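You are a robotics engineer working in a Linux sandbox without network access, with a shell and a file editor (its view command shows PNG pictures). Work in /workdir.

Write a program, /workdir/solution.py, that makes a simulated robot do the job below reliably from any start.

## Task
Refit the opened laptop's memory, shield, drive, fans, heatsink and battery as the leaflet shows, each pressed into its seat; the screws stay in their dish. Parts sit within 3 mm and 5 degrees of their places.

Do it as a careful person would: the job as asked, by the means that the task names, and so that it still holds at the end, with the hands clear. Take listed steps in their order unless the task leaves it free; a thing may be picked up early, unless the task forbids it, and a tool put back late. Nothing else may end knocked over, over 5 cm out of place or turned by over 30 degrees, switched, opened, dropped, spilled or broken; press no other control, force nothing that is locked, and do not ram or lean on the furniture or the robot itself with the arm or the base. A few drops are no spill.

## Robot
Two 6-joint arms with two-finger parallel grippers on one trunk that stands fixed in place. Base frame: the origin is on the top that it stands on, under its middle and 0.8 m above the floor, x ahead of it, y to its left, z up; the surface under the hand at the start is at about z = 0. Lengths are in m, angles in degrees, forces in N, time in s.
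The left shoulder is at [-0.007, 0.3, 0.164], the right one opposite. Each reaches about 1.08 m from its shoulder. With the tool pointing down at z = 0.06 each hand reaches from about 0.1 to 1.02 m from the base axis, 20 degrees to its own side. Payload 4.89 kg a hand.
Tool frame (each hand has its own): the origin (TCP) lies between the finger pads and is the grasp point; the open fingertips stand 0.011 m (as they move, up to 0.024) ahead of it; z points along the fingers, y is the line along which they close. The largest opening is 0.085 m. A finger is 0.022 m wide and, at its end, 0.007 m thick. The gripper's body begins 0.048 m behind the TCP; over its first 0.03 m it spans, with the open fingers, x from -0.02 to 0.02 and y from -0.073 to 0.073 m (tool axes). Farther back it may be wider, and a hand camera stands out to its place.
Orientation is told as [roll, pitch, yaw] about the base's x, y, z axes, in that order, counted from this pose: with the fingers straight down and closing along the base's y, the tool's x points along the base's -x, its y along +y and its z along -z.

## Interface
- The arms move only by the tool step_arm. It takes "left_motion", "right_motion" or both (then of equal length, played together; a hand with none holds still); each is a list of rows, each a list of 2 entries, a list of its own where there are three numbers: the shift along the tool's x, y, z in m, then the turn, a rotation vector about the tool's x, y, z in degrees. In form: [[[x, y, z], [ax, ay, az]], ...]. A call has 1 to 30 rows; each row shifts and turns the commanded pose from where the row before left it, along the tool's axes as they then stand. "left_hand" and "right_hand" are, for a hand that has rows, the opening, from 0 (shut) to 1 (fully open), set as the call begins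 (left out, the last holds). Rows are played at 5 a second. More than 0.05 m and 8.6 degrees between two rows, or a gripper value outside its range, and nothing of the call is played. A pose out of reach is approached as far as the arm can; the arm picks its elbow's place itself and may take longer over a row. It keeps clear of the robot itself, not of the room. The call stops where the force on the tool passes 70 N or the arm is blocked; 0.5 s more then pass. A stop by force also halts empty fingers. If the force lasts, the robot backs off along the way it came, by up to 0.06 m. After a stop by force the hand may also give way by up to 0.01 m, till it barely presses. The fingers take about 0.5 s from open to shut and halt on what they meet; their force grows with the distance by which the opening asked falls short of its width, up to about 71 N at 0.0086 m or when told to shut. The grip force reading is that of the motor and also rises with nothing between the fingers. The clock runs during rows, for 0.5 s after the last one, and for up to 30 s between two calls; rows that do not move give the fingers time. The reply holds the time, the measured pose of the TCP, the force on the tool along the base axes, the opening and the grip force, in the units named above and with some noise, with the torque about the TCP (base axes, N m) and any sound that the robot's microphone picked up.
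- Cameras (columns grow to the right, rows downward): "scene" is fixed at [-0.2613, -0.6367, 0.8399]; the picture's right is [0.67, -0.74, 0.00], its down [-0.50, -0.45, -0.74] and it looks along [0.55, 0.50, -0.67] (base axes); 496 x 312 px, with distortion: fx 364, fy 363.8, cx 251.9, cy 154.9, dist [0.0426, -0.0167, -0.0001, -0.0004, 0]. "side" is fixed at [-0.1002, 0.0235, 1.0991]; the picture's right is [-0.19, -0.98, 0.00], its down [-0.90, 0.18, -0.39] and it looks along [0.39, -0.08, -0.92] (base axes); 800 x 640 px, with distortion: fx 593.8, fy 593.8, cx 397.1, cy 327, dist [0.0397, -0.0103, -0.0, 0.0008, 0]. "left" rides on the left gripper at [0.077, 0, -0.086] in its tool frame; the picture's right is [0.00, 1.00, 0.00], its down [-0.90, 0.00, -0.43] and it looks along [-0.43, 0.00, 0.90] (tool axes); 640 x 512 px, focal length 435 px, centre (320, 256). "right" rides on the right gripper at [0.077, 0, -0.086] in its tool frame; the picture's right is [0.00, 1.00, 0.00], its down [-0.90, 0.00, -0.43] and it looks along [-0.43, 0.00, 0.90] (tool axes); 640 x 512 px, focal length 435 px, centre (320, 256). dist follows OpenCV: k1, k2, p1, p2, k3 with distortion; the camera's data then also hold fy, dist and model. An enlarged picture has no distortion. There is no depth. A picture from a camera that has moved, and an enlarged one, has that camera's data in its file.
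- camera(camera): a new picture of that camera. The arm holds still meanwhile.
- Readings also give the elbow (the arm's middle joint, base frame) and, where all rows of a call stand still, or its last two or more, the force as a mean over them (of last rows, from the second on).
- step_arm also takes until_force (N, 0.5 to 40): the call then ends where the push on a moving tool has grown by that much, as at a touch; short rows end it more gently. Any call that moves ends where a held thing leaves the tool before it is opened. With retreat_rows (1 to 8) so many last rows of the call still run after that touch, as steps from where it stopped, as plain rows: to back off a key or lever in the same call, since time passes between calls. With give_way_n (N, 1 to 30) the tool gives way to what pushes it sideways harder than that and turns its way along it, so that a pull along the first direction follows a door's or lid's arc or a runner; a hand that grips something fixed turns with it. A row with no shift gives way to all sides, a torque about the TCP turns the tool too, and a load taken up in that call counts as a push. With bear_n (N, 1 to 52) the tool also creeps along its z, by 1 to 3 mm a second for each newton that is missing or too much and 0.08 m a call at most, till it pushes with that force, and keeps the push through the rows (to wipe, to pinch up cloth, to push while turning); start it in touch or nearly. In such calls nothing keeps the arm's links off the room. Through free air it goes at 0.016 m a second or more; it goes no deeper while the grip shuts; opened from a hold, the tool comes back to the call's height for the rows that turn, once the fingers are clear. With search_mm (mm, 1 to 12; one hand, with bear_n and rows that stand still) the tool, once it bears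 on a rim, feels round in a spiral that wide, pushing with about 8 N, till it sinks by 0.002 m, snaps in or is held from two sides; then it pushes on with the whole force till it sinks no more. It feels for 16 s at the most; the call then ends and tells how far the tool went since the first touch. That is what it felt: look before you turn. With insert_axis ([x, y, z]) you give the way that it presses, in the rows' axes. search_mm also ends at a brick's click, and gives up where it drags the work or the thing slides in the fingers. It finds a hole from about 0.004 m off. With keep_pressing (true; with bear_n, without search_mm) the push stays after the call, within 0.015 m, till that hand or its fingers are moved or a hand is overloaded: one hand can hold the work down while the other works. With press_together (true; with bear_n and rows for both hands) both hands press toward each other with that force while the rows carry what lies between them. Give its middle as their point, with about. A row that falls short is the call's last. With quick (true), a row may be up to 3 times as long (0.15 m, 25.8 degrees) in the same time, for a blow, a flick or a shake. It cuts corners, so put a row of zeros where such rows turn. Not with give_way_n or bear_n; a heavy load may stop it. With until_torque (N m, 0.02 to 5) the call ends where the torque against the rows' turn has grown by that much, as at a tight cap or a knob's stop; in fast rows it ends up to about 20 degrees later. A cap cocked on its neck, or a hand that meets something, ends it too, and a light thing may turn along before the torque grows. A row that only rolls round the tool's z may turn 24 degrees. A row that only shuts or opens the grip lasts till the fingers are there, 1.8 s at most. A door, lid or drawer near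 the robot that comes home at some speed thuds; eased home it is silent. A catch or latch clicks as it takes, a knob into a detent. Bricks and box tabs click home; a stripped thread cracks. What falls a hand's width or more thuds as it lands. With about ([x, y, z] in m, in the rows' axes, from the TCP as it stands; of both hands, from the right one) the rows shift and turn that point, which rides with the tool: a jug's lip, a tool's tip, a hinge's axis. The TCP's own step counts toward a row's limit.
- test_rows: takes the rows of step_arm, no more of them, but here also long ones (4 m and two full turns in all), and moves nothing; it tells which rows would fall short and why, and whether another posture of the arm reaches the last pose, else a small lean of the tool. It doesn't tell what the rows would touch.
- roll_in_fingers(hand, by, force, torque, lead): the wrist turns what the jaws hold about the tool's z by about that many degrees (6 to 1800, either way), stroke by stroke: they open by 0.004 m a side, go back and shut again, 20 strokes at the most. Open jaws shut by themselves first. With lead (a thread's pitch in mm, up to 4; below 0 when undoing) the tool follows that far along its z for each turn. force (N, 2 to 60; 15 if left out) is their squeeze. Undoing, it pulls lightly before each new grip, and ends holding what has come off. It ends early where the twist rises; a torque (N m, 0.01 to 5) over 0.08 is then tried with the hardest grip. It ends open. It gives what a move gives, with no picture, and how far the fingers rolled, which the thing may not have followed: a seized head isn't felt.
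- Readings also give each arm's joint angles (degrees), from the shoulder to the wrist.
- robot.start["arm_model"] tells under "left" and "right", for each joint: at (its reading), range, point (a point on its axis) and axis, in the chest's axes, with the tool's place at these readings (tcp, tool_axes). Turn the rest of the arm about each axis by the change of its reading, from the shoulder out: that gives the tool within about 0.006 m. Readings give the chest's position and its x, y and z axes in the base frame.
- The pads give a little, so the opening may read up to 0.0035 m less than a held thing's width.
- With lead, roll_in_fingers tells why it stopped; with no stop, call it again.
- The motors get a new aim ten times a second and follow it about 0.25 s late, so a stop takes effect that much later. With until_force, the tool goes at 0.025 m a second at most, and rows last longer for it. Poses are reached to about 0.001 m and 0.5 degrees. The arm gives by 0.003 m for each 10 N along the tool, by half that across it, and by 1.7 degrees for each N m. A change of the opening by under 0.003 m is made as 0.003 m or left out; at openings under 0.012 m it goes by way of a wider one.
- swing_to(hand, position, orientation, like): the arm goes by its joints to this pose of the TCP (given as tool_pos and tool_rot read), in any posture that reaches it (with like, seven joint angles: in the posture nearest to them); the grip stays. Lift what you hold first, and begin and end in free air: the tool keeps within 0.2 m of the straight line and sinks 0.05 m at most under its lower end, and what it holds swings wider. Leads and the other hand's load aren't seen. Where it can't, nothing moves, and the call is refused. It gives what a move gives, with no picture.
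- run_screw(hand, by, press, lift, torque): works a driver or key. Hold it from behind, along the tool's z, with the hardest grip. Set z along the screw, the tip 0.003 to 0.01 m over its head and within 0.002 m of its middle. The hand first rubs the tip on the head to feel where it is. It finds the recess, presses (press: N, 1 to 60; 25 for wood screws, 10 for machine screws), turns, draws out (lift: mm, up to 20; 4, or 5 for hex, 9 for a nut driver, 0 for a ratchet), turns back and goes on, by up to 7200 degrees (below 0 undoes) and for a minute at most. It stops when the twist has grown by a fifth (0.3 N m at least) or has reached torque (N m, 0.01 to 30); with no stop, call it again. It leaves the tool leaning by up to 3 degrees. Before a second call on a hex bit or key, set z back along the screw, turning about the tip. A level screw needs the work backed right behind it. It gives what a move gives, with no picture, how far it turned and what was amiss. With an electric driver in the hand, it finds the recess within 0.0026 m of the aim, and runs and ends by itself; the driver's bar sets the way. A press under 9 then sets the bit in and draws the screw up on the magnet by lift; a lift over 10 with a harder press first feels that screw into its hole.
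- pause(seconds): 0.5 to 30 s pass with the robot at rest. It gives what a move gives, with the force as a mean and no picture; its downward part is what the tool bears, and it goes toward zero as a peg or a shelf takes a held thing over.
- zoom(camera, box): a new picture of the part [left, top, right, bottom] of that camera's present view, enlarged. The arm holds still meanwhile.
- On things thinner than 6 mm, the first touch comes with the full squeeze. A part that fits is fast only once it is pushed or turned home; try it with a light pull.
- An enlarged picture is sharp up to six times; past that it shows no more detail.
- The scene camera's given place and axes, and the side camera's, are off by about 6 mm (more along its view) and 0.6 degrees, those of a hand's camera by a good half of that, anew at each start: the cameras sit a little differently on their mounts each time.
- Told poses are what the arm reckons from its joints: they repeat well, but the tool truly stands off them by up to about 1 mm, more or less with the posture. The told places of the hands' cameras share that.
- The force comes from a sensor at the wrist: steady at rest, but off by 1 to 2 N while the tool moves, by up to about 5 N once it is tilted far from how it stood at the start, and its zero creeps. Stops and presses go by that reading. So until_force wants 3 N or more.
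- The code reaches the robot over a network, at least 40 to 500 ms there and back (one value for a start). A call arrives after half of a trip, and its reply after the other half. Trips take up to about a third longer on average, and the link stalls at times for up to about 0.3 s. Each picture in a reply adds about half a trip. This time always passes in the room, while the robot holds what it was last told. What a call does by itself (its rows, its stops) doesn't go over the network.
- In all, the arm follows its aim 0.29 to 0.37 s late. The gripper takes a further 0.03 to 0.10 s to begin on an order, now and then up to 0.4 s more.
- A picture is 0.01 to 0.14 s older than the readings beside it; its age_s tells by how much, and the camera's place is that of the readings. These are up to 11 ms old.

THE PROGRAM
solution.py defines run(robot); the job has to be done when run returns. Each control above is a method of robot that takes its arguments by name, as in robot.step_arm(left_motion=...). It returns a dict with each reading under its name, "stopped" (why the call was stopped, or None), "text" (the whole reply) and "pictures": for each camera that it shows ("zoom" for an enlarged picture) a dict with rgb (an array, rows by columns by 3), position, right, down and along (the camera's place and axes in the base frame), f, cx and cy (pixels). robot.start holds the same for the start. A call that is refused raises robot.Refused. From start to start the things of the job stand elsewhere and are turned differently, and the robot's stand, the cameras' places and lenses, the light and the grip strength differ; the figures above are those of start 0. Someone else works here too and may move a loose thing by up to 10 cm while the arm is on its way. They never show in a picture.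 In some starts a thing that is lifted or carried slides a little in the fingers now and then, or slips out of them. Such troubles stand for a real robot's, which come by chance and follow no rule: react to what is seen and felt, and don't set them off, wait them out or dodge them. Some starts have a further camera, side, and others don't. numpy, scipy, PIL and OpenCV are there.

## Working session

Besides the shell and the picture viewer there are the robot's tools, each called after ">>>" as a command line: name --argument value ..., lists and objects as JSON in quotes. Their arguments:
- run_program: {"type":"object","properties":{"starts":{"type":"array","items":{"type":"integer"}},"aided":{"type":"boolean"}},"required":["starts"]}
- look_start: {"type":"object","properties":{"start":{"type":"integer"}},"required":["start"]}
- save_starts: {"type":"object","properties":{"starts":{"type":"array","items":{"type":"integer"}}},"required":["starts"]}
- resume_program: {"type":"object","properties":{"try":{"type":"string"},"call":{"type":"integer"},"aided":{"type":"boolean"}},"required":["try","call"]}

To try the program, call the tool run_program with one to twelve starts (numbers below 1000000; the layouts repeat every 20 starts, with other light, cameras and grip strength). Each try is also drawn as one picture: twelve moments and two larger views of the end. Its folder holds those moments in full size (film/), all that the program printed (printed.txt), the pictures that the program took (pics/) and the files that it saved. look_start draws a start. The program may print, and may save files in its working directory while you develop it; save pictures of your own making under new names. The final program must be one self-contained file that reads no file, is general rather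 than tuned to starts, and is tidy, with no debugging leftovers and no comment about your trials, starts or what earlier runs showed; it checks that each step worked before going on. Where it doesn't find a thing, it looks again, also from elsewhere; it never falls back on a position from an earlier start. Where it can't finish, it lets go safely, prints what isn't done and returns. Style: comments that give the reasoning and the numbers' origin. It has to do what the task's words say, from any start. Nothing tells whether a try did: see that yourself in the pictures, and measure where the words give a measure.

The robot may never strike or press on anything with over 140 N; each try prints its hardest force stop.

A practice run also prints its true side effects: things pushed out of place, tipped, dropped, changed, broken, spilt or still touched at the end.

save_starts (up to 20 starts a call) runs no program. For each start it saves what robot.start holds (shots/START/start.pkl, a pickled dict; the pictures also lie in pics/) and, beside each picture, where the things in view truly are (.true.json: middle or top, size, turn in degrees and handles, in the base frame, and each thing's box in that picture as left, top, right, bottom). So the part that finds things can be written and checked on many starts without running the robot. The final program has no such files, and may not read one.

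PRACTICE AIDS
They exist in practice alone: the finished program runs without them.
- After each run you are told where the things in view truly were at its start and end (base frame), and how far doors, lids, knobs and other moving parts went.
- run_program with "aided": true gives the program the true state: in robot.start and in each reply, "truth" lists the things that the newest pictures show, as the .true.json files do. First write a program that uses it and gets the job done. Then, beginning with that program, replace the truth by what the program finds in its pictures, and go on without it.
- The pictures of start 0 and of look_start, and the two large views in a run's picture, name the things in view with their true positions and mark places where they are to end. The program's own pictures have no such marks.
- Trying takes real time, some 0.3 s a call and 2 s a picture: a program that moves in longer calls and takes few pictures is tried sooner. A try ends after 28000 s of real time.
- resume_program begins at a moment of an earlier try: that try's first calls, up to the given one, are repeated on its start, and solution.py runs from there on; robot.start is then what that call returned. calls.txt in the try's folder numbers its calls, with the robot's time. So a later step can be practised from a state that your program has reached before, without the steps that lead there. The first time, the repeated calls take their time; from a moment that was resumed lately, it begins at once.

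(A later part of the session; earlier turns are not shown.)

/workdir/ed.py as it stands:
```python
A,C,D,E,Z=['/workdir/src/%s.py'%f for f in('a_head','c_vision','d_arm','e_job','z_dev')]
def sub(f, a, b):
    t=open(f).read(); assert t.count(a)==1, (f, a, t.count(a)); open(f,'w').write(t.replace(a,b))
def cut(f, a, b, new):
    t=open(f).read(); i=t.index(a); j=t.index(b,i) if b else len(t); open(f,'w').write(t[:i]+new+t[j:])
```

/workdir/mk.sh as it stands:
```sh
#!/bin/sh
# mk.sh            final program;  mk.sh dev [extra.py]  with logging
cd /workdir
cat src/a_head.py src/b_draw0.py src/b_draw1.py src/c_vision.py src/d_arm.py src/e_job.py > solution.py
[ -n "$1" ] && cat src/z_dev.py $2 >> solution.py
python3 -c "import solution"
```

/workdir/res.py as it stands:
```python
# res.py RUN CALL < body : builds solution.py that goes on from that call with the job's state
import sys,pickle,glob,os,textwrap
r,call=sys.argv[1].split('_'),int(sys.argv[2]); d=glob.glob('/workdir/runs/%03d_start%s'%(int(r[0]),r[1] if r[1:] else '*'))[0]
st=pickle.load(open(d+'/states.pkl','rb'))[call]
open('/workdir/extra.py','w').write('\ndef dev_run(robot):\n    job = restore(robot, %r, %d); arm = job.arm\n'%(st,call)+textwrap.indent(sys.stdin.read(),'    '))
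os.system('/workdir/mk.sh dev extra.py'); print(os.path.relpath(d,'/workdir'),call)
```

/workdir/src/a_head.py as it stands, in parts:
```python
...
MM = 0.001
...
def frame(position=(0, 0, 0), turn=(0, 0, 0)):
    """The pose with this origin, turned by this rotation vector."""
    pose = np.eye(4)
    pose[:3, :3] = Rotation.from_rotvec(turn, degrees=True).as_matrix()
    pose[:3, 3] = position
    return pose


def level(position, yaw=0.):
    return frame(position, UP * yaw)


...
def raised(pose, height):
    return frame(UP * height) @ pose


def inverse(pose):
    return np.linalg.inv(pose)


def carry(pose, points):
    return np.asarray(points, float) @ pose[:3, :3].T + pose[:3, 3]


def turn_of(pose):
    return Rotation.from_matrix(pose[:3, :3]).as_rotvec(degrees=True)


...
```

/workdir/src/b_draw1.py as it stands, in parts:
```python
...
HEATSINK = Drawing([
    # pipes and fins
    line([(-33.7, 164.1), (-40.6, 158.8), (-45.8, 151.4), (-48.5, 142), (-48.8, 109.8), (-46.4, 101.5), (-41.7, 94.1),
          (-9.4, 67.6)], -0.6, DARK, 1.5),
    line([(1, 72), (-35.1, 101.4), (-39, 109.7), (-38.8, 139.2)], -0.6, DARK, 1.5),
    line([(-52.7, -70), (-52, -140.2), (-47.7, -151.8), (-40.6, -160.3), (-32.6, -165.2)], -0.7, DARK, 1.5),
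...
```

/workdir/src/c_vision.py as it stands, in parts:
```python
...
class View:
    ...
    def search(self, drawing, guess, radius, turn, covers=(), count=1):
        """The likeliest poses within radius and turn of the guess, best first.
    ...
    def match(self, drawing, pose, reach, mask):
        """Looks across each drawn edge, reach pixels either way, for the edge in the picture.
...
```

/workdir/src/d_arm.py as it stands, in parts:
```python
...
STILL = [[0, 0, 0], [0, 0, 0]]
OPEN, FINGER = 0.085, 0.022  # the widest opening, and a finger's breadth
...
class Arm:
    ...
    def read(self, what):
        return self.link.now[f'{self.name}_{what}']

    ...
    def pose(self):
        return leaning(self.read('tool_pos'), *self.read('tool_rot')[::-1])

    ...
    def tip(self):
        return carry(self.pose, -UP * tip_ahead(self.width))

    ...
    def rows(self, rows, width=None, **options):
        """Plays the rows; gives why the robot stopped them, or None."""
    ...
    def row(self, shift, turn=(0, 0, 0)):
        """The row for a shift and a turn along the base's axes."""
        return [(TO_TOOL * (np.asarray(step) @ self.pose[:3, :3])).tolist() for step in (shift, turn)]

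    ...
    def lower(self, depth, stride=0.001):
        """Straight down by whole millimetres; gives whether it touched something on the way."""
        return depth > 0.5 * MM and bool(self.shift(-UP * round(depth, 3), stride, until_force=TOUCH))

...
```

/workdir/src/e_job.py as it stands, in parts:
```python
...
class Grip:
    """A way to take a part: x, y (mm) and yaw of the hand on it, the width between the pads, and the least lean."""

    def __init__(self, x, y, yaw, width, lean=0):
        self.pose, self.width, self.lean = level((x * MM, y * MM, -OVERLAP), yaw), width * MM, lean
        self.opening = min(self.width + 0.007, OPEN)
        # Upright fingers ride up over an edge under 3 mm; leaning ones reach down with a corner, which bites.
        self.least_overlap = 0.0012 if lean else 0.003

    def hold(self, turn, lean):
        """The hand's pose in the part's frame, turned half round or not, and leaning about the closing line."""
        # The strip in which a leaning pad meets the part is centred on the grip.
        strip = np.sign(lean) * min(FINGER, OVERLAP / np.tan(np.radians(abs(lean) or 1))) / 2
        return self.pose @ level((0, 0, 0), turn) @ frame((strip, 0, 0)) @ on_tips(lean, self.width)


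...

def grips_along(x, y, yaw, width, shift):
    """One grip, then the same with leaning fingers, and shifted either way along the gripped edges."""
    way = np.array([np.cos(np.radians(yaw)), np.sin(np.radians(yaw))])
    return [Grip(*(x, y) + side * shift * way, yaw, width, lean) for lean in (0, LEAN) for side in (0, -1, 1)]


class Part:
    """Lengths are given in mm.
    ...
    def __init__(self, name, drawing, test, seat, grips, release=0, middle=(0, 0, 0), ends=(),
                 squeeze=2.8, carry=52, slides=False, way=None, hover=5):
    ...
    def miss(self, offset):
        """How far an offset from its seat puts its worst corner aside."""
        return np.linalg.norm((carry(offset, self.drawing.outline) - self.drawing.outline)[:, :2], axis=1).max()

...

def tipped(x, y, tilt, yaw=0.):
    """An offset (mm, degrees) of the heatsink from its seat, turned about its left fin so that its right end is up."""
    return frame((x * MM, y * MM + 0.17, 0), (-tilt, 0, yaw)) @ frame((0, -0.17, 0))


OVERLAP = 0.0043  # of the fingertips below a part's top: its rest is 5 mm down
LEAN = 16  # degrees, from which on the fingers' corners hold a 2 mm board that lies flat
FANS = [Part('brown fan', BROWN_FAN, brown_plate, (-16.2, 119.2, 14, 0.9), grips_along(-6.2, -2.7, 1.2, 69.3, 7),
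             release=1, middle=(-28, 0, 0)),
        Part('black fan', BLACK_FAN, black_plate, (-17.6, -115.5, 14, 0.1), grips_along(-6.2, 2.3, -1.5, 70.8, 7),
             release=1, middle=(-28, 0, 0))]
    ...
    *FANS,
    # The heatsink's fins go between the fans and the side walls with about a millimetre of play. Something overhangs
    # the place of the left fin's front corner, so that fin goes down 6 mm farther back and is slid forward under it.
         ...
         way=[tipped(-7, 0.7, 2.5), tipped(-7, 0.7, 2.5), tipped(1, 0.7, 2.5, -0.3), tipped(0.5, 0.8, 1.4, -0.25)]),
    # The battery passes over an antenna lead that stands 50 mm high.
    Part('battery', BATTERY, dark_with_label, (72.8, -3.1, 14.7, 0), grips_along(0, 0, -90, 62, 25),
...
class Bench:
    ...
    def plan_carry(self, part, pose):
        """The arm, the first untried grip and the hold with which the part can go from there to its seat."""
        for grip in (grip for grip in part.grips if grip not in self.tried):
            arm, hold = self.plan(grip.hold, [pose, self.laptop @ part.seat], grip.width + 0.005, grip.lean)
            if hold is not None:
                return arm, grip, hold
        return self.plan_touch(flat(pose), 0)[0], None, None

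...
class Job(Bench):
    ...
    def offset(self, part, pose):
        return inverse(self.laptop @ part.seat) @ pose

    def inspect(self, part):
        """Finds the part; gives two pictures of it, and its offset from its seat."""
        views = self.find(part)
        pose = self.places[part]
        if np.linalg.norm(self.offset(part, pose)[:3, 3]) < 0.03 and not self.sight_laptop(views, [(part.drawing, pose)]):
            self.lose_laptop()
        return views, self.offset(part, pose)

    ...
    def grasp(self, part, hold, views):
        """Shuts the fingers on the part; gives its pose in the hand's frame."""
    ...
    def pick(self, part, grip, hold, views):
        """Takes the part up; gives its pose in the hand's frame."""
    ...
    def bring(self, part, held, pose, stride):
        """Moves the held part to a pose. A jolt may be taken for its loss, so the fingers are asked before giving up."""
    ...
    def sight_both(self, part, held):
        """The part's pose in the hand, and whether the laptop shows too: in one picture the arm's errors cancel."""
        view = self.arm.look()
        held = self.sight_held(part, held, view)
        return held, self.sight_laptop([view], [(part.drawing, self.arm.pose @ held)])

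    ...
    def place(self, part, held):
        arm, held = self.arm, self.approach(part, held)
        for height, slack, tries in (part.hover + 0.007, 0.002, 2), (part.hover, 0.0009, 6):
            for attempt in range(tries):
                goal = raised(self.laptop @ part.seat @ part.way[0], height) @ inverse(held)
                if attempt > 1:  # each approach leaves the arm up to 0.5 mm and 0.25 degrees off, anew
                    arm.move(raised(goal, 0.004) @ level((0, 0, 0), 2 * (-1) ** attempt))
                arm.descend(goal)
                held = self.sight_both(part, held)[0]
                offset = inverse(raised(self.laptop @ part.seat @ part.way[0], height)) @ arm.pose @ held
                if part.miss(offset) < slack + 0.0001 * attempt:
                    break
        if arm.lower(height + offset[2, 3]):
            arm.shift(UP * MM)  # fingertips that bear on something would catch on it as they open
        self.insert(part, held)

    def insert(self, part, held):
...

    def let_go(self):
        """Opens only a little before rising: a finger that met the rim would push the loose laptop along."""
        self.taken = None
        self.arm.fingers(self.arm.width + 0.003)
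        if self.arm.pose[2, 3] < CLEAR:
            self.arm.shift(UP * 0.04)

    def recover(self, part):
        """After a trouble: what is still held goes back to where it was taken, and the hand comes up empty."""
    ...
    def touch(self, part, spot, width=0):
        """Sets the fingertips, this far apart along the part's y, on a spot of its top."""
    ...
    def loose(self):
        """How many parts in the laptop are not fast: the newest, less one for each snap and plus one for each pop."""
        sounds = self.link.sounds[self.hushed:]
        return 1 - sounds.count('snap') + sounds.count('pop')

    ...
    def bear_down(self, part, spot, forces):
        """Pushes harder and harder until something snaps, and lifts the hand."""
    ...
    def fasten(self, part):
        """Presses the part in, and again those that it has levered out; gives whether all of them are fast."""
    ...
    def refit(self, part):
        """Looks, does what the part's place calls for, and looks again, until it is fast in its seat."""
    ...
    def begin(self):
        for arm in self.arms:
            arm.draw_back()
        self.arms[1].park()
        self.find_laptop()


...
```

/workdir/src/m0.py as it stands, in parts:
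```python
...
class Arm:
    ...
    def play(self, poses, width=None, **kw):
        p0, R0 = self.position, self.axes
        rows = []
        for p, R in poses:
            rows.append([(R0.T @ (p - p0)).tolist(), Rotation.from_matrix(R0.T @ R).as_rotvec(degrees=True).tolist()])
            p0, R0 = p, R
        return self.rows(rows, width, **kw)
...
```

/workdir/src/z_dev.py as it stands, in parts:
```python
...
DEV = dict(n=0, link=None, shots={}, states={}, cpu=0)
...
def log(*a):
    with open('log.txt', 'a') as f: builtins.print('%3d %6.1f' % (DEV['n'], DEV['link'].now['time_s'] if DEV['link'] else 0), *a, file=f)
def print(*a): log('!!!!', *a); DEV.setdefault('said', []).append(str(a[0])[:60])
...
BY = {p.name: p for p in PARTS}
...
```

View /workdir/v/a.png

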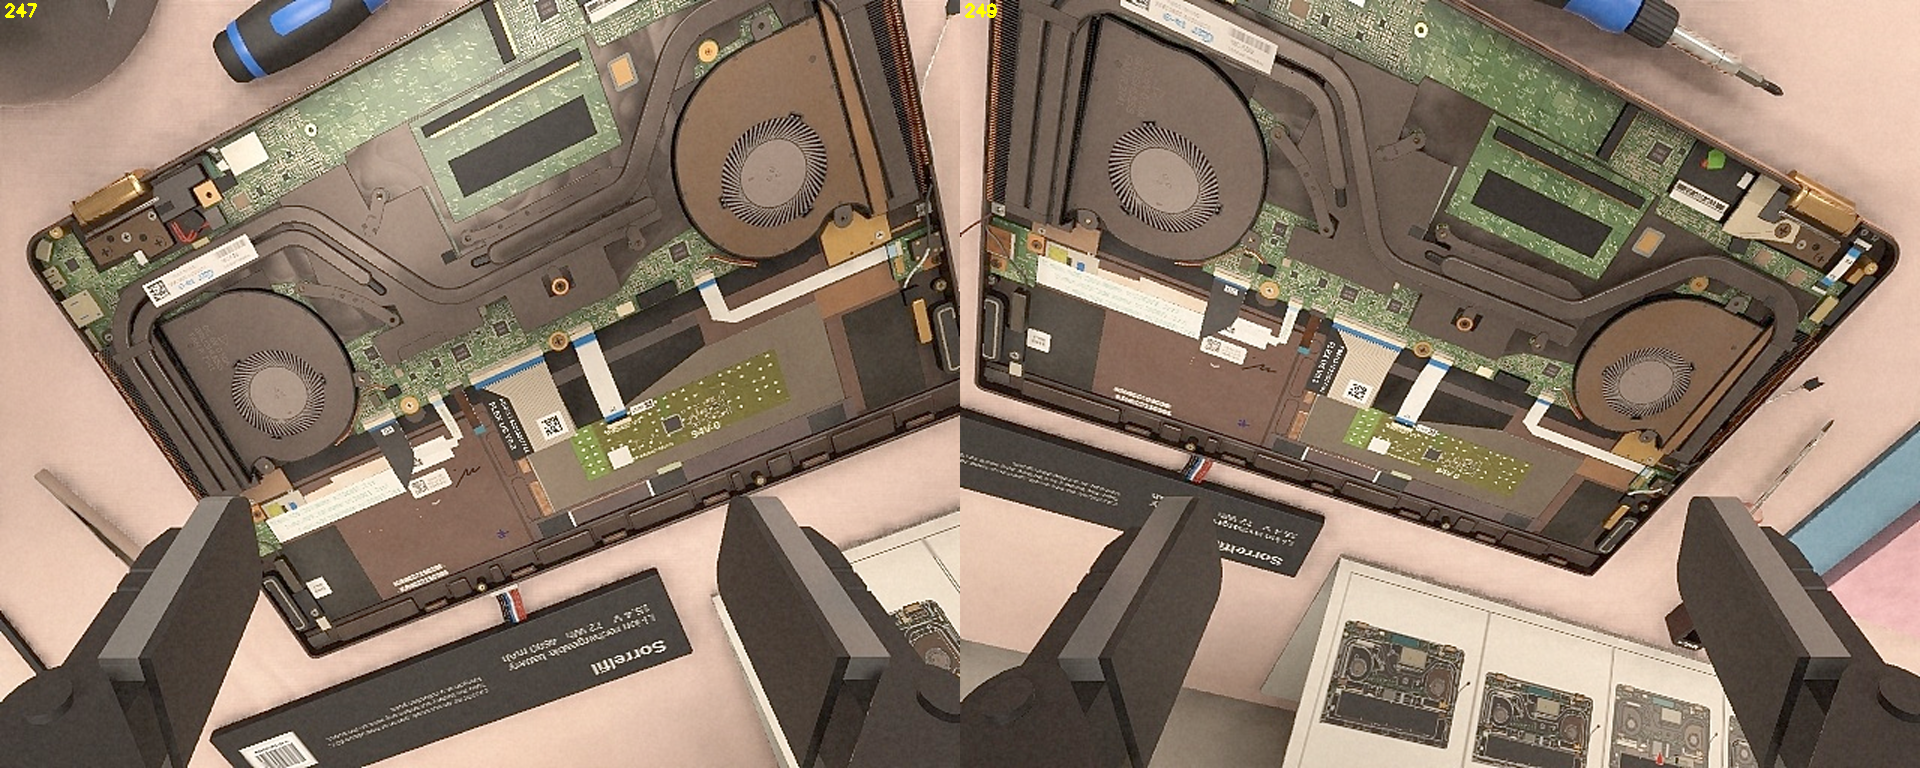

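```bash
cd /workdir; python3 - <<'EOF'
import glob,re
for d in sorted(glob.glob('runs/094_start*')):
    out=[];step=None
    for l in open(d+'/log.txt'):
        m=re.match(r'\s*(\d+)\s+[\d.]+ +(.*)',l)
        if not m: continue
        n,t=int(m[1]),m[2]
        if "_hand': 0.118" in t: n0=n; out.append('\n   G%d'%n+re.search(r' F (\[.*?\])',t)[1]); step=1
        if step and 'heard' in t: out.append('+%d:%s%s'%(n-n0,'/'.join(re.findall('pop|snap',t)), re.search(r' F (\[.*?\])',t)[1] if n>n0 and n-n0<8 else ''))
        if step and t.startswith('offset heatsink'): out.append('(+%d y%s)'%(n-n0,t.split()[3]))
        if step and t.startswith('PRESSED'): out.append(t.split()[1][:3])
        if t.startswith('CYCLE') and '[' in t: out.append('=> '+re.search(r'\[.*?\]',t)[0])
    print(d,' '.join(out))
EOF
grep -n "PRESSED\|FAST" runs/094_start12/log.txt | cut -c1-200
```

```text
runs/094_start0 
   G162[-0.2, 0.5, 0.1] (+6 y0.14) (+11 y0.58) (+14 y0.77) (+18 y0.45) => [y-0.53 Lx1.2 z3.2 Rx-1.0 z0.4 p-0.3] 
   G238[-2.3, -1.0, 2.1] +0:pop +1:snap[2.7, 1.9, -1.9] (+3 y0.50) => [y0.21 Lx-0.0 z0.8 Rx-0.8 z4.9 p0.1] 
   G338[0.0, 0.7, -0.8] (+3 y0.14) => [y0.24 Lx-0.6 z3.2 Rx-1.3 z4.8 p-0.9] 
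   G441[0.2, 0.2, -0.4] (+3 y0.32) => [y0.49 Lx-0.2 z0.9 Rx0.0 z5.1 p0.1] 
   G551[0.5, 0.2, -0.3] +1:pop[3.0, 2.4, -2.0] (+3 y1.01) => [y0.96 Lx-0.6 z0.8 Rx-0.8 z5.1 p-0.1] +101:snap bro hea bro bla hea
runs/094_start1 
   G166[-0.3, 0.0, 1.2] (+6 y0.36) (+11 y1.51) (+16 y1.17) (+20 y0.78) => [y-0.14 Lx1.7 z4.6 Rx-1.0 z0.3 p-0.5] 
   G240[0.1, 0.0, 1.2] +1:pop/pop[1.0, 0.4, -0.4] +2:snap[-2.5, -3.1, 1.1] (+3 y-0.79) => [y-0.29 Lx-0.6 z2.9 Rx-0.0 z10.8 p-0.7] bro +119:snap +123:pop bla 
   G379[-0.4, -0.8, 2.0] (+3 y0.36) => [y0.25 Lx-0.2 z2.5 Rx0.2 z5.3 p0.1] +100:snap bro 
   G496[-0.6, 0.5, 0.9] (+3 y0.94) => [y0.54 Lx-0.5 z1.6 Rx-1.7 z5.2 p-0.5] 
   G604[-1.2, 0.1, 1.7] +1:pop[2.3, 2.7, -1.0] (+3 y1.11) => [y0.31 Lx0.7 z1.0 Rx-0.3 z5.1 p0.3] +97:snap bro hea bro bla hea
runs/094_start12 
   G175[-1.3, 1.6, 0.4] (+6 y-0.40) (+13 y2.00) (+17 y0.64) (+22 y0.29) (+26 y0.76) => [y-0.83 Lx3.3 z3.9 Rx-2.1 z4.2 p-0.9] 
   G255[-0.3, 0.2, 0.6] (+3 y1.45) => [y-0.17 Lx-0.0 z2.0 Rx-0.0 z-0.1 p0.3] 
   G283[-4.2, 0.6, 0.8] +1:pop[2.0, 1.8, -0.6] +2:snap[-1.3, 2.3, -0.6] (+3 y0.82) +4:pop[-0.7, -0.1, 0.2] +5:snap[-0.9, 0.4, 0.9] => [y-0.09 Lx0.1 z1.8 Rx-0.7 z-0.0 p0.3] 
   G301[-4.2, 0.1, 2.0] (+3 y0.97) => [y0.73 Lx-0.3 z1.3 Rx-0.4 z4.7 p0.3] 
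   G357[-1.4, -0.5, 2.0] +1:pop[1.5, 1.6, -0.4] (+3 y1.50) => [y0.11 Lx0.5 z1.9 Rx-0.2 z0.0 p0.1] +15:snap bro +28:snap +31:pop hea +41:snap +43:pop bro bla hea +74:snap +76:pop bro bla hea +110:snap +112:pop bro bla
runs/094_start14 
   G147[0.1, -0.5, 0.3] 
   G163[-0.3, 0.5, 2.0] (+6 y0.56) (+13 y-0.11) (+19 y0.45) (+23 y1.23) (+27 y0.59) (+31 y1.01) => [y0.52 Lx-4.2 z2.2 Rx0.3 z5.3 p0.1] 
   G249[0.8, 0.6, 0.6] (+3 y1.10) => [y-0.04 Lx0.4 z1.4 Rx-0.4 z0.6 p-0.0] 
   G268[0.0, 0.4, 0.4] +1:pop[5.7, 1.8, -1.3] +2:pop[0.0, -0.6, -0.7] (+3 y1.71) +4:snap[-0.1, 0.6, -0.3] => [y0.89 Lx-0.2 z1.0 Rx-0.4 z5.0 p0.2] bro +66:snap bla 
   G352[0.4, 1.1, 1.5] (+3 y0.46) => [y-0.27 Lx0.1 z1.2 Rx-0.1 z0.4 p0.3] +19:snap hea
runs/094_start18 
   G163[0.7, -0.7, 1.4] (+6 y-0.60) (+11 y0.37) (+17 y0.46) (+21 y0.41) (+25 y0.63) (+29 y1.12) => [y-0.44 Lx1.3 z3.8 Rx-0.8 z0.4 p-0.1] 
   G247[-0.4, 0.2, 1.3] (+3 y0.44) => [y0.31 Lx-0.2 z3.2 Rx-0.8 z4.7 p-0.6] 
   G308[0.5, 0.4, 0.8] +1:pop[3.1, 2.6, 0.4] +2:snap[0.2, 0.4, 0.9] (+3 y0.93) => [y0.26 Lx-0.3 z2.9 Rx-0.7 z4.7 p-0.6] 
   G370[0.0, 0.1, 0.4] +1:pop[3.5, 3.2, -0.3] (+3 y1.38) => [y0.46 Lx0.6 z0.9 Rx0.1 z5.1 p0.4] +63:snap bro 
   G451[-0.5, 0.5, 0.5] +1:pop[3.1, 2.0, -1.0] (+3 y0.79) +4:snap[0.2, 0.5, -1.0] => [y0.18 Lx-0.5 z3.1 Rx-0.8 z4.3 p-0.9] hea
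runs/094_start3 
   G157[0.0, -0.3, 0.0] 
   G179[0.6, -0.6, 3.6] (+6 y0.41) (+13 y1.65) +15:pop +16:snap (+19 y1.33) (+21 y0.84) (+25 y0.80) => [y0.48 Lx-0.0 z1.6 Rx0.9 z4.8 p1.1] 
   G280[-0.6, -0.2, 0.5] +0:pop (+3 y0.29) => [y0.80 Lx-0.6 z1.0 Rx-1.0 z5.3 p-0.1] +98:snap bro 
   G397[0.6, -0.8, -0.2] +1:pop[2.3, 1.5, -1.4] (+3 y0.38) => [y-0.19 Lx-0.1 z1.5 Rx-0.3 z0.6 p-0.0] +19:snap bro 
   G432[-0.2, -0.4, -0.3] +1:pop/pop[5.4, 1.6, -1.3] (+3 y0.36) => [y0.82 Lx0.2 z1.3 Rx-0.5 z5.0 p-0.1] +104:snap bro +115:snap bla +129:snap +131:pop hea +137:snap +140:pop bro bla hea +174:snap bro
runs/094_start7 
   G173[-0.3, 0.3, 1.7] (+6 y-0.50) (+13 y0.03) (+16 y0.70) (+20 y0.62) => [y-0.52 Lx0.7 z3.8 Rx-0.9 z0.8 p-0.5] 
   G246[-1.5, -0.4, -0.1] +1:pop[2.6, 1.5, -1.7] +2:snap[0.1, -0.4, -1.2] (+3 y0.98) => [y0.72 Lx-0.5 z1.4 Rx-1.6 z4.9 p0.2] 
   G352[-0.3, 0.4, -1.1] +1:pop[2.9, 3.1, -2.4] (+3 y0.40) => [y1.11 Lx-0.4 z1.2 Rx-0.6 z5.0 p-0.2] +100:snap bro 
   G472[-0.2, -0.3, -0.5] +1:pop[3.3, 1.6, -1.8] (+3 y0.31) => [y0.51 Lx0.5 z1.1 Rx-0.1 z5.4 p-0.2] +100:snap bro 
   G592[0.0, 0.3, -0.1] +1:pop[4.7, 3.5, -2.4] (+3 y0.79) => [y0.38 Lx-0.2 z1.2 Rx-0.4 z5.1 p0.1] +105:snap bro hea bro bla hea
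runs/094_start9 
   G160[0.4, -0.1, 0.1] (+6 y-1.52) (+11 y0.85) (+13 y0.50) (+17 y0.29) => [y0.02 Lx1.1 z4.7 Rx-1.4 z4.7 p-1.4] 
   G266[0.1, -1.3, -0.9] (+3 y-0.11) => [y-0.49 Lx-0.9 z3.2 Rx0.2 z0.8 p-0.1] 
   G328[-0.5, -0.4, 4.8] +1:pop/pop[4.8, -2.3, -0.9] (+3 y0.17) +4:snap[-2.1, -5.4, 0.4] => [y-0.16 Lx-0.2 z1.5 Rx0.5 z0.8 p0.1] +20:pop bro +29:snap bla 
   G374[0.0, 0.6, 5.1] +1:snap[3.4, 1.2, -0.9] (+3 y0.05) => [y0.27 Lx0.3 z1.3 Rx-1.0 z5.1 p-0.6] 
   G475[0.2, -1.0, 0.2] +1:pop[4.9, 3.0, -1.8] (+3 y0.37) => [y0.06 Lx-0.7 z1.3 Rx-0.2 z5.0 p-0.6] +102:snap bro hea bro bla hea
51: 70  141.2 PRESSED brown fan 0 proud -0.36 loose 0 left 0.6 t:13.99['snap'] 10:13.93 25:13.93 52:13.77 25:13.87 10:13.87 2:13.83 
116:157  300.5 PRESSED black fan 0 proud -0.54 loose 0 left 0.8 t:13.83['snap'] 10:13.83 25:13.71 52:13.71 25:13.77 10:13.73 2:13.88 
331:375  745.5 PRESSED brown fan 0 proud -0.20 loose 1 left 0.0 t:14.03['pop', 'snap'] 10:13.91 2:13.93 
339:388  769.8 PRESSED heatsink 5 proud 1.23 loose 1 left 0.4 t:15.81 10:15.59 25:15.19['snap'] 10:15.17 2:15.05 ['pop']
345:400  790.8 PRESSED brown fan 0 proud -0.42 loose 1 left 0.4 t:13.81['pop'] 10:13.53['snap'] 2:13.45 ['pop']
350:408  807.6 PRESSED black fan 0 proud -0.79 loose 1 left 0.0 t:13.53['pop'] 10:13.53 2:13.63 
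359:424  838.4 PRESSED heatsink 5 proud 0.05 loose 1 left 2.2 t:14.63 10:14.51 25:14.27 52:13.93 25:13.99 10:14.20 2:14.42 
365:433  855.5 PRESSED brown fan 0 proud -0.44 loose 1 left 0.1 t:13.79 10:13.73['snap'] 2:13.81 ['pop']
372:443  877.0 PRESSED black fan 0 proud -0.63 loose 1 left 0.2 t:13.69['pop'] 10:13.71 25:13.61 10:13.73 2:13.59 
381:457  905.6 PRESSED heatsink 5 proud -0.19 loose 1 left 1.8 t:14.39 10:14.27 25:14.15 52:13.80 25:13.97 10:14.01 2:14.60 
387:469  926.2 PRESSED brown fan 0 proud -0.26 loose 1 left 0.3 t:13.97 10:13.61['snap'] 2:13.87 ['pop']
396:481  952.5 PRESSED black fan 0 proud -0.69 loose 1 left 0.6 t:13.63['pop'] 10:13.61 25:13.47 52:13.53 25:13.51 10:13.55 2:13.51 
397:481  952.5 FAST False sspspspsp
```

```bash
cd /workdir; for d in runs/094_*; do grep -B2 "_hand': 0.118" $d/log.txt | grep -v "_hand\|^--" | awk 'NR%2==0' | sed -E 's/.*tip \[ *(\S+) +(\S+) +(\S+) *\] (\[[^]]*\]) F (\[[^]]*\]).*w [0-9.]+ [-0-9.]+ *(.{0,12}).*/\3 \6;/' | tr '\n' ' '; echo; done; sed -n 108,135p runs/094_start0/log.txt | cut -c1-200
```

```text
14.87 ; 12.69 ; 13.09 ; 13.69 ; 13.87 ; 
14.49 ['stopped in; 12.29 ; 15.5 ; 13.89 ; 13.69 ; 
14.29 ; 14.16 ; 12.51 ['stopped in; 12.16 ['stopped in; 13.29 ; 
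14.65 ; 14.78 ; 13.7 ; 12.46 ['stopped in; 13.28 ; 
15.28 ; 13.3 ['stopped in; 14.1 ; 14. ; 13.67 ; 
14.95 ; 16.28 ; 12.57 ['stopped in; 13.18 ; 12.72 ['stopped in; 
13.91 ; 12.41 ; 12.99 ; 13.59 ; 13.29 ; 
15.07 ; 13.27 ; 12.51 ; 12.28 ; 12.79 ; 
161  342.6     left {'until_force': 3.5} tip [297.76  93.62  14.87] [0.1, 0.2, 90.8] F [0.0, 0.0, 0.1] w 0.0229 0.1 
162  344.3     left {'left_hand': 0.118} tip [297.72  93.61  14.63] [0.2, 0.2, 90.8] F [-0.2, 0.5, 0.1] w 0.0157 38.3 
165  348.0   locate HEATSINK [165] (340.69 180.76 52.05 | -0.61 -0.78 0.34) 0.64 moved (-1.22 0.40 -0.19 | 0.03 -0.37 0.28)
165  348.0 >> place heatsink
168  356.5   locate HEATSINK [168] (261.05 -300.69 51.88 | -0.02 -0.28 0.38) 0.56 moved (0.16 0.03 -0.16 | 0.00 -0.30 0.04)
168  356.5   locate LAPTOP [168] (298.24 -299.19 0.05 | 0.07 0.13 0.13) 0.94 moved (-0.45 0.11 -0.03 | 0.03 -0.09 -0.02)
168  356.5  offset heatsink (0.39 0.14 37.65 | -0.08 -0.41 0.19) held (86.22 -44.42 -20.34 | -1.17 -0.36 -90.42) True
170  361.3     left {'until_force': 3.5} tip [ 210.37 -386.77   38.35] [1.5, 1.8, 90.7] F [0.3, -0.1, -1.1] w 0.0157 39.1 
173  364.1   locate HEATSINK [173] (253.92 -300.20 37.73 | -2.42 0.25 0.23) 0.57 moved (0.13 -0.04 -0.04 | -0.09 -0.05 -0.06)
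173  364.1   locate LAPTOP [173] (298.30 -299.12 0.07 | 0.07 0.08 0.13) 0.91 moved (0.06 0.06 0.02 | 0.01 -0.05 0.00)
173  364.1  offset heatsink (-6.74 0.58 23.50 | -2.49 0.17 0.02) held (86.18 -44.54 -20.37 | -1.29 -0.33 -90.47) True
174  367.0     left {'until_force': 3.5} tip [ 211.46 -386.77   31.45] [1.3, 1.8, 90.7] F [0.3, 0.4, -1.2] w 0.0157 38.6 
176  368.4   locate HEATSINK [176] (253.18 -299.91 30.12 | -2.55 0.25 0.19) 0.56 moved (-0.25 -0.01 -0.01 | -0.13 0.00 -0.04)
176  368.4   locate LAPTOP [176] (298.10 -299.03 0.14 | 0.08 0.05 0.13) 0.88 moved (-0.21 0.09 0.07 | 0.00 -0.04 0.00)
176  368.4  offset heatsink (-7.24 0.77 15.85 | -2.62 0.20 -0.02) held (86.17 -44.30 -20.38 | -1.39 -0.23 -90.51) True
177  372.4     left {'until_force': 3.5} tip [ 209.51 -386.38   22.45] [1.4, 1.6, 90.6] F [-0.3, 0.0, -0.5] w 0.0157 38.5 
180  375.6   locate HEATSINK [180] (260.43 -300.19 20.66 | -2.73 0.20 -0.03) 0.55 moved (-0.53 0.08 0.06 | 0.02 0.04 0.28)
180  375.6   locate LAPTOP [180] (298.20 -299.04 0.21 | 0.09 0.01 0.11) 0.94 moved (0.11 -0.00 0.07 | 0.01 -0.04 -0.02)
180  375.6  offset heatsink (-0.08 0.45 6.35 | -2.82 0.19 -0.21) held (86.25 -43.77 -20.33 | -1.35 -0.21 -90.23) True
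182  380.8     left {'left_hand': 0.224} tip [ 216.82 -386.71   16.21] [0.9, 0.5, 90.2] F [0.0, 0.3, -0.4] w 0.0187 0.1 
188  392.9   locate HEATSINK [186, 188] (261.33 -301.15 15.96 | 0.55 -0.20 -0.16) 0.65 moved (0.82 -0.53 1.65 | 0.55 -0.20 -0.34)
188  392.9   locate HEATSINK [186, 188] (261.33 -301.15 15.96 | 0.55 -0.20 -0.16) 0.65 moved (0.82 -0.53 0.96 | 0.55 -0.20 -0.34)
188  392.9   locate HEATSINK [186, 188] (261.58 -301.73 9.72 | -1.62 2.21 -0.30) 0.41 moved (1.07 -1.10 4.72 | -1.62 2.22 -0.47)
188  392.9   locate HEATSINK [186, 188] (261.34 -301.16 15.94 | 0.54 -0.19 -0.17) 0.65 moved (0.82 -0.72 4.92 | 2.81 -0.18 -0.35)
188  392.9   locate HEATSINK [186, 188] (261.33 -301.16 15.96 | 0.55 -0.20 -0.16) 0.65 moved (0.82 -0.33 4.98 | -1.72 -0.21 -0.34)
188  392.9   locate HEATSINK [186, 188] (261.33 -301.15 15.96 | 0.55 -0.23 -0.16) 0.65 moved (1.42 -0.53 4.82 | 0.53 6.82 -0.37)
188  392.9   locate HEATSINK [186, 188] (261.33 -301.15 15.96 | 0.55 -0.17 -0.16) 0.65 moved (0.20 -0.53 5.02 | 0.57 -7.23 -0.31)
188  392.9   locate LAPTOP [186, 188] (298.91 -299.02 0.11 | 0.05 0.07 0.14) 0.95 moved (0.71 0.02 -0.10 | -0.04 0.06 0.03)
```

```bash
cd /workdir; cat > sweep.txt <<'EOF'
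H = BY['heatsink']; job.grip = H.grips[0]
for g in H.grips: g.least_overlap = 0.0015
def state(off):
    (rx, ry, rz), (lx, ly, lz) = (carry(off, H.ends) - H.ends) * 1000
    return '[y%.2f Lx%.1f z%.1f Rx%.1f z%.1f p%.1f]' % (off[1, 3] * 1000, lx, lz, rx, rz, turn_of(off)[1])
def heard():
    s = ''.join(w[0] for w in job.link.sounds[DEV.get('h', 2):]); DEV['h'] = len(job.link.sounds); return s
def note(tag):
    return '%s%s z%.1f F(%.1f %.1f %.1f)' % (tag, heard(), job.arm.tip[2] * 1000, *job.arm.read('contact_force'))
def sweep(depth=0.005, far=0.002):
    arm = job.arm; out = [note('a')]
    t = arm.lower(depth); out += [note('T' if t else 'n')]
    y0 = arm.pose[1, 3]
    arm.rows([arm.row(job.laptop[:3, :3] @ (0, -far / 4, 0))] * 4 + [STILL] * 2); out += [note('w'), 'dy%.1f' % ((arm.pose[1, 3] - y0) * 1000)]
    job.places[H] = job.laptop @ H.seat; job.let_go(); out += [heard()]
    return out
EOF
(cat sweep.txt; cat <<'EOF'
out = sweep(); views, off = job.inspect(H); log('CYCLE', *out, state(off))
for cycle in range(3):
    arm, grip, hold = job.plan_carry(H, job.places[H]); job.grip = grip
    held = job.grasp(H, hold, views); out = [note('g')]
    held = job.sight_both(H, held)[0]
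    job.bring(H, held, job.laptop @ H.seat @ tipped(0.8, 0.8, 1.4, -0.25), 0.002)
    out += sweep(); views, off = job.inspect(H); log('CYCLE', *out, state(off))
EOF
) | python3 res.py 94_0 181; sed -n 178,184p runs/094_start0/calls.txt | cut -c1-150
```

```text
runs/094_start0 181
178 373.7 s step_arm
179 375.6 s step_arm
180 376.0 s camera
181 379.0 s step_arm
182 380.8 s step_arm
183 382.7 s step_arm
184 384.2 s step_arm
```

>>> resume_program --try "runs/094_start0" --call 181 --aided true

```text
start 0: the program ran to its end; ended at 529 s after 70 calls; force stops 0; side effects: none; picture: runs/095_start0/film.png
truly, at the start (base frame, m): memory module middle [0.235, 0.12, 0.016], turned -90.0 degrees; memory shield middle [0.17, 0.12, 0.013], turned -90.0 degrees; teal ssd middle [0.203, 0.025, 0.016], turned 0.0 degrees; brown cooling fan middle [0.191, 0.317, 0.018], turned -90.0 degrees; black cooling fan middle [0.195, 0.227, 0.018], turned -90.0 degrees; heatsink middle [0.342, 0.181, 0.016], turned -90.0 degrees; laptop battery middle [0.474, -0.43, 0.005], turned -90.0 degrees; bit magnetiser middle [0.435, -0.021, 0.01], turned -90.0 degrees; laptop leaflet middle [0.584, -0.058, 0.133], turned -90.0 degrees; laptop parts rest middle [0.265, 0.175, 0.008], turned -90.0 degrees; red screwdriver middle [0.33, -0.062, 0.007], turned 98.0 degrees; drive tester middle [0.59, -0.66, 0.012], turned -90.0 degrees; test button middle [0.584, -0.693, 0.026], slid to -0.0 (shut 0.0, open 0.002); red antenna lead middle [0.362, -0.503, 0.045], turned to 150.0 degrees (shut 0.0, open 150.0); drive tester plug middle [0.728, -0.8, 0.15], turned -90.0 degrees; right fan wheel middle [0.203, 0.22, 0.018], turned to -0.0 degrees (shut 0.0, open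 360.0)
truly, at the end (base frame, m): memory module middle [0.235, 0.12, 0.016], turned -90.0 degrees; memory shield middle [0.17, 0.12, 0.013], turned -90.0 degrees; teal ssd middle [0.203, 0.025, 0.016], turned 0.0 degrees; brown cooling fan middle [0.271, -0.183, 0.011], turned -90.0 degrees; black cooling fan middle [0.274, -0.408, 0.011], turned -90.0 degrees; heatsink middle [0.262, -0.301, 0.014], turned -90.0 degrees; laptop battery middle [0.474, -0.43, 0.005], turned -90.0 degrees; opened laptop middle [0.298, -0.3, 0.012], turned -90.0 degrees; keyboard connector latch middle [0.315, -0.314, 0.012], turned to -0.0 degrees (shut 0.0, open 90.0); blue precision screwdriver middle [0.152, -0.287, 0.011], turned 1.0 degrees; backlight connector latch middle [0.315, -0.34, 0.012], turned to -0.0 degrees (shut 0.0, open 90.0); laptop lid middle [0.299, -0.3, 0.003], turned to -0.0 degrees (shut 0.0, open 135.0); touchpad connector latch middle [0.314, -0.277, 0.012], turned to -0.0 degrees (shut 0.0, open 90.0); sensor connector latch middle [0.315, -0.35, 0.012], turned to -0.0 degrees (shut 0.0, open 90.0); backlight ribbon cable middle [0.326, -0.34, 0.01], turned to -0.0 degrees (shut 0.0, open 50.0); sensor ribbon cable middle [0.327, -0.35, 0.01], turned to -0.0 degrees (shut 0.0, open 50.0)
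truly, parts that move: test button slides from 0 (shut) to 2 (open) mm: -0 at the start, -0 to -0 on the way, -0 at the end; red antenna lead turns from 0 (shut) to 150 (open) degrees: 150 at the start, 150 to 150 on the way, 150 at the end; right fan wheel turns from 0 (shut) to 360 (open) degrees: -0 at the start, -0.2 to 0.3 on the way, 0.2 at the end; left fan wheel turns from 0 (shut) to 360 (open) degrees: 0 at the start, -0.3 to 0 on the way, -0.3 at the end; usb board ribbon cable turns from 0 (shut) to 50 (open) degrees: -0 at the start, -0 to -0 on the way, -0 at the end; white antenna lead turns from 0 (shut) to 150 (open) degrees: 0 at the start, 0 to 0 on the way, 0 at the end; keyboard connector latch turns from 0 (shut) to 90 (open) degrees: -0 at the start, -0 to -0 on the way, -0 at the end; keyboard ribbon cable turns from 0 (shut) to 50 (open) degrees: -0 at the start, -0 to -0 on the way, 0 at the end
real 256 s; 0 troubles; sspsp 2 seated
```

```bash
cd /workdir; grep "CYCLE" runs/095_start0/log.txt
```

```text
190  397.5 CYCLE a z16.4 F(0.2 0.2 -1.6) n z12.4 F(-0.2 0.1 0.1) w z12.4 F(0.8 5.0 1.1) dy-0.2  [y-0.11 Lx1.0 z4.3 Rx-0.3 z0.4 p-0.4]
211  442.5 CYCLE g z12.7 F(-0.7 0.6 2.3) ap z17.3 F(-1.3 -2.8 -1.1) ns z13.2 F(-1.2 -3.3 0.0) w z13.0 F(1.0 4.4 0.1) dy-0.4  [y-0.37 Lx0.2 z4.3 Rx-0.1 z0.5 p-0.6]
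231  485.6 CYCLE gp z12.8 F(-0.6 0.3 2.1) a z17.6 F(-1.0 -2.6 -1.3) T z15.2 F(-1.9 -2.6 -0.1) w z15.2 F(-0.1 0.4 -1.2) dy-0.9  [y-0.90 Lx-0.2 z3.7 Rx-0.8 z4.9 p-0.9]
251  528.4 CYCLE g z14.2 F(-0.3 0.1 -0.8) a z17.2 F(-2.6 -5.3 -1.4) T z14.4 F(-1.2 -3.0 -0.6) w z14.0 F(-1.3 2.4 -1.2) dy-0.4  [y-0.44 Lx0.6 z2.9 Rx-1.0 z0.7 p-0.1]
```

```bash
cd /workdir; cat > first.txt <<'EOF'
def go(held, *a, dz=0, look=False):
    job.bring(H, held, job.laptop @ H.seat @ raised(tipped(*a), dz * MM), 0.002)
    s = note('|')
    if look:
        held = job.sight_both(H, held)[0]; s += state(job.offset(H, job.arm.pose @ held))
    OUT.append(s); return held
OUT = []
held = inverse(arm.pose) @ job.laptop @ H.seat @ raised(tipped(-7.2, 0.77, 2.6), 0.0085)
held = job.sight_both(H, held)[0]
EOF
(cat sweep.txt first.txt; cat <<'EOF'
arm.lower(0.009); OUT.append(note('l'))
held = go(held, -7, 0.7, 2.5, dz=-3, look=True)
held = go(held, 0.5, 0.7, 2.5, -0.3, dz=-3, look=True)
held = go(held, 0.5, 0.8, 1.4, -0.25)
out = sweep(0.004); views, off = job.inspect(H); log('CYCLE', *OUT, *out, state(off))
EOF
) | python3 res.py 94_0 176
```

```text
runs/094_start0 176
```

>>> resume_program --try "runs/094_start0" --call 176 --aided true

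```text
start 0: the program ran to its end; ended at 400 s after 16 calls; force stops 0; side effects: none; picture: runs/096_start0/film.png
truly, at the start (base frame, m): memory module middle [0.235, 0.12, 0.016], turned -90.0 degrees; memory shield middle [0.17, 0.12, 0.013], turned -90.0 degrees; teal ssd middle [0.203, 0.025, 0.016], turned 0.0 degrees; brown cooling fan middle [0.191, 0.317, 0.018], turned -90.0 degrees; black cooling fan middle [0.195, 0.227, 0.018], turned -90.0 degrees; heatsink middle [0.342, 0.181, 0.016], turned -90.0 degrees; laptop battery middle [0.474, -0.43, 0.005], turned -90.0 degrees; bit magnetiser middle [0.435, -0.021, 0.01], turned -90.0 degrees; laptop leaflet middle [0.584, -0.058, 0.133], turned -90.0 degrees; laptop parts rest middle [0.265, 0.175, 0.008], turned -90.0 degrees; red screwdriver middle [0.33, -0.062, 0.007], turned 98.0 degrees; drive tester middle [0.59, -0.66, 0.012], turned -90.0 degrees; test button middle [0.584, -0.693, 0.026], slid to -0.0 (shut 0.0, open 0.002); red antenna lead middle [0.362, -0.503, 0.045], turned to 150.0 degrees (shut 0.0, open 150.0); drive tester plug middle [0.728, -0.8, 0.15], turned -90.0 degrees; right fan wheel middle [0.203, 0.22, 0.018], turned to -0.0 degrees (shut 0.0, open 360.0)
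truly, at the end (base frame, m): memory module middle [0.235, 0.12, 0.016], turned -90.0 degrees; memory shield middle [0.17, 0.12, 0.013], turned -90.0 degrees; teal ssd middle [0.203, 0.025, 0.016], turned 0.0 degrees; brown cooling fan middle [0.271, -0.183, 0.011], turned -90.0 degrees; black cooling fan middle [0.274, -0.408, 0.011], turned -90.0 degrees; heatsink middle [0.262, -0.301, 0.013], turned -90.0 degrees; laptop battery middle [0.474, -0.43, 0.005], turned -90.0 degrees; opened laptop middle [0.298, -0.3, 0.012], turned -90.0 degrees; keyboard connector latch middle [0.314, -0.314, 0.012], turned to -0.0 degrees (shut 0.0, open 90.0); blue precision screwdriver middle [0.152, -0.287, 0.011], turned 1.0 degrees; backlight connector latch middle [0.315, -0.339, 0.012], turned to -0.0 degrees (shut 0.0, open 90.0); laptop lid middle [0.299, -0.3, 0.003], turned to -0.0 degrees (shut 0.0, open 135.0); touchpad connector latch middle [0.314, -0.276, 0.012], turned to -0.0 degrees (shut 0.0, open 90.0); sensor connector latch middle [0.315, -0.35, 0.012], turned to -0.0 degrees (shut 0.0, open 90.0); backlight ribbon cable middle [0.326, -0.339, 0.01], turned to -0.0 degrees (shut 0.0, open 50.0); usb board connector latch middle [0.314, -0.379, 0.012], turned to -0.0 degrees (shut 0.0, open 90.0)
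truly, parts that move: test button slides from 0 (shut) to 2 (open) mm: -0 at the start, -0 to -0 on the way, -0 at the end; red antenna lead turns from 0 (shut) to 150 (open) degrees: 150 at the start, 150 to 150 on the way, 150 at the end; right fan wheel turns from 0 (shut) to 360 (open) degrees: -0 at the start, -0.2 to 0.3 on the way, 0.2 at the end; left fan wheel turns from 0 (shut) to 360 (open) degrees: 0 at the start, -0.3 to 0 on the way, -0.3 at the end; usb board ribbon cable turns from 0 (shut) to 50 (open) degrees: -0 at the start, -0 to -0 on the way, -0 at the end; white antenna lead turns from 0 (shut) to 150 (open) degrees: 0 at the start, 0 to 0 on the way, 0 at the end; keyboard connector latch turns from 0 (shut) to 90 (open) degrees: -0 at the start, -0 to -0 on the way, -0 at the end; keyboard ribbon cable turns from 0 (shut) to 50 (open) degrees: -0 at the start, -0 to -0 on the way, 0 at the end
real 51 s; 0 troubles; ssps 2 seated
```

```bash
cd /workdir; grep "CYCLE" runs/096_start0/log.txt
```

```text
192  398.8 CYCLE l z21.1 F(-0.2 -0.5 -0.5) | z17.8 F(-0.2 0.7 -0.2)[y0.31 Lx-8.0 z-2.7 Rx-7.4 z10.7 p-0.0] | z18.4 F(-0.3 0.1 -1.9)[y0.35 Lx0.5 z-2.4 Rx-0.9 z11.5 p0.0] | z16.6 F(-0.4 0.6 -1.6) a z16.6 F(-0.4 0.6 -1.6) n z12.4 F(-0.7 -2.3 -0.3) wp z12.5 F(0.6 1.2 -0.4) dy-2.2 s [y-0.62 Lx0.5 z2.5 Rx-0.9 z0.7 p-0.1]
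```

```bash
cd /workdir; cp -r src src_bak_0320; python3 - <<'EOF'
from ed import *
cut(E, 'def tipped(', 'OVERLAP = 0.0043', '''def tipped(x, z, tilt, yaw=0.):
    """An offset (mm, degrees) of the heatsink from its seat: its left fin along the wall, and its right end up."""
    return frame((x * MM, 0.7 * MM + 0.17, z * MM), (-tilt, 0, yaw)) @ frame((0, -0.17, 0))


''')
cut(E, "    # The heatsink's fins go between", "    # The battery passes", '''    # The heatsink's fins go between the fans and the side walls with under a millimetre of play. Something overhangs
    # the place of the left fin's front corner, so that fin goes down 7 mm farther back and is slid forward under it,
    # held to the floor by the spring of its pipe.
    Part('heatsink', HEATSINK, None, (-37.7, -1.5, 14.1, 0.07), grips_along(-44.1, -86, 90.6, 16, 8, 1.5),
         middle=(12.5, 5, 0.2), ends=[(18, -161, 0.3), (18, 165, 0.3)], squeeze=6, hover=9,
         way=[tipped(-7, 0, 2.5), tipped(-7, -2.5, 2.5), tipped(0.5, -2.5, 2.5, -0.3), tipped(0.6, 0, 0.6, -0.25)]),
''')
cut(E, "    def __init__(self, x, y, yaw, width, lean=0):", "    def hold(", '''    def __init__(self, x, y, yaw, width, lean=0, least_overlap=3):
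        self.pose, self.width, self.lean = level((x * MM, y * MM, -OVERLAP), yaw), width * MM, lean
        self.opening = min(self.width + 0.007, OPEN)
        # Upright fingers ride up over an edge under 3 mm; leaning ones reach down with a corner, which bites.
        self.least_overlap = (1.2 if lean else least_overlap) * MM

''')
sub(E, "def grips_along(x, y, yaw, width, shift):", "def grips_along(x, y, yaw, width, shift, least_overlap=3):")
sub(E, "    return [Grip(*(x, y) + side * shift * way, yaw, width, lean) for lean in (0, LEAN) for side in (0, -1, 1)]",
       "    return [Grip(*(x, y) + side * shift * way, yaw, width, lean, least_overlap)\n            for lean in (0, LEAN) for side in (0, -1, 1)]")
cut(E, "        self.insert(part, held)\n", "    def let_go(", '''        self.insert(part, held, part.way[1:])

    def insert(self, part, held, way):
        """Takes the part through these last offsets from its seat, and lets go."""
        for offset in way:
            if offset is way[-1]:
                held = self.sight_both(part, held)[0]
            self.bring(part, held, self.laptop @ part.seat @ offset, 0.002)
        if way:  # the right fin now bears on the edge of its fan, and drops in as it is drawn toward the wall
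            self.arm.rows([self.arm.row(-MM * self.laptop[:3, 1]), STILL])
        self.places[part] = self.laptop @ part.seat
        self.let_go()

    def shuffle(self, part, grip, hold, views, way):
        """Puts the heatsink in again without lifting it out: its left fin would hook the fan, and the laptop with it."""
        self.grip = grip
        self.tried.add(grip)
        held = self.grasp(part, hold, views)
        self.taken = None
        self.tried.clear()
        self.insert(part, held, way)

''')
EOF
cat > exp.py <<'EOF'

def dev_run(robot):
    job = Job(robot); job.begin(); H = BY['heatsink']
    for part in FANS: job.refit(part)
    def state(off):
        (rx, ry, rz), (lx, ly, lz) = (carry(off, H.ends) - H.ends) * 1000
        return '[y%.2f Lx%.1f z%.1f Rx%.1f z%.1f p%.1f]' % (off[1, 3] * 1000, lx, lz, rx, rz, turn_of(off)[1])
    def heard():
        s = ''.join(w[0] for w in job.link.sounds[DEV.get('h', 2):]); DEV['h'] = len(job.link.sounds); return s
    old = Job.let_go
    def let_go(job):
        DEV['rel'] = '%s z%.1f F%s' % (heard(), job.arm.tip[2] * 1000, job.arm.read('contact_force')); old(job)
    Job.let_go = let_go
    views, off = job.inspect(H)
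    for cycle in range(7):
        try:
            arm, grip, hold = job.plan_carry(H, job.places[H])
            rz, lz = (carry(off, H.ends) - H.ends)[:, 2]
            if H.miss(off) > 0.008: job.place(H, job.pick(H, grip, hold, views)); out = ['full']
            else: job.shuffle(H, grip, hold, views, H.way[1:] if lz > 0.0024 else H.way[-1:]); out = ['long' if lz > 0.0024 else 'short']
            views, off = job.inspect(H); log('CYCLE', *out, DEV['rel'], heard(), state(off), 'loose', job.loose())
            rz, lz = (carry(off, H.ends) - H.ends)[:, 2]
            if rz < 0.0024 < lz:
                job.touch(H, H.ends[1]); job.bear_down(H, H.ends[1], [20]); views, off = job.inspect(H); log('CYCLE   pressL', heard(), state(off))
                rz, lz = (carry(off, H.ends) - H.ends)[:, 2]
            if cycle >= 2 and max(rz, lz) < 0.0024:
                fast = job.fasten(H); views, off = job.inspect(H); log('CYCLE FAST', fast, heard(), state(off))
                if fast: break
        except Trouble as t:
            print(t); log('CYCLE trouble', t); job.recover(H); views, off = job.inspect(H)
EOF
./mk.sh dev exp.py
```

```text
(no output)
```

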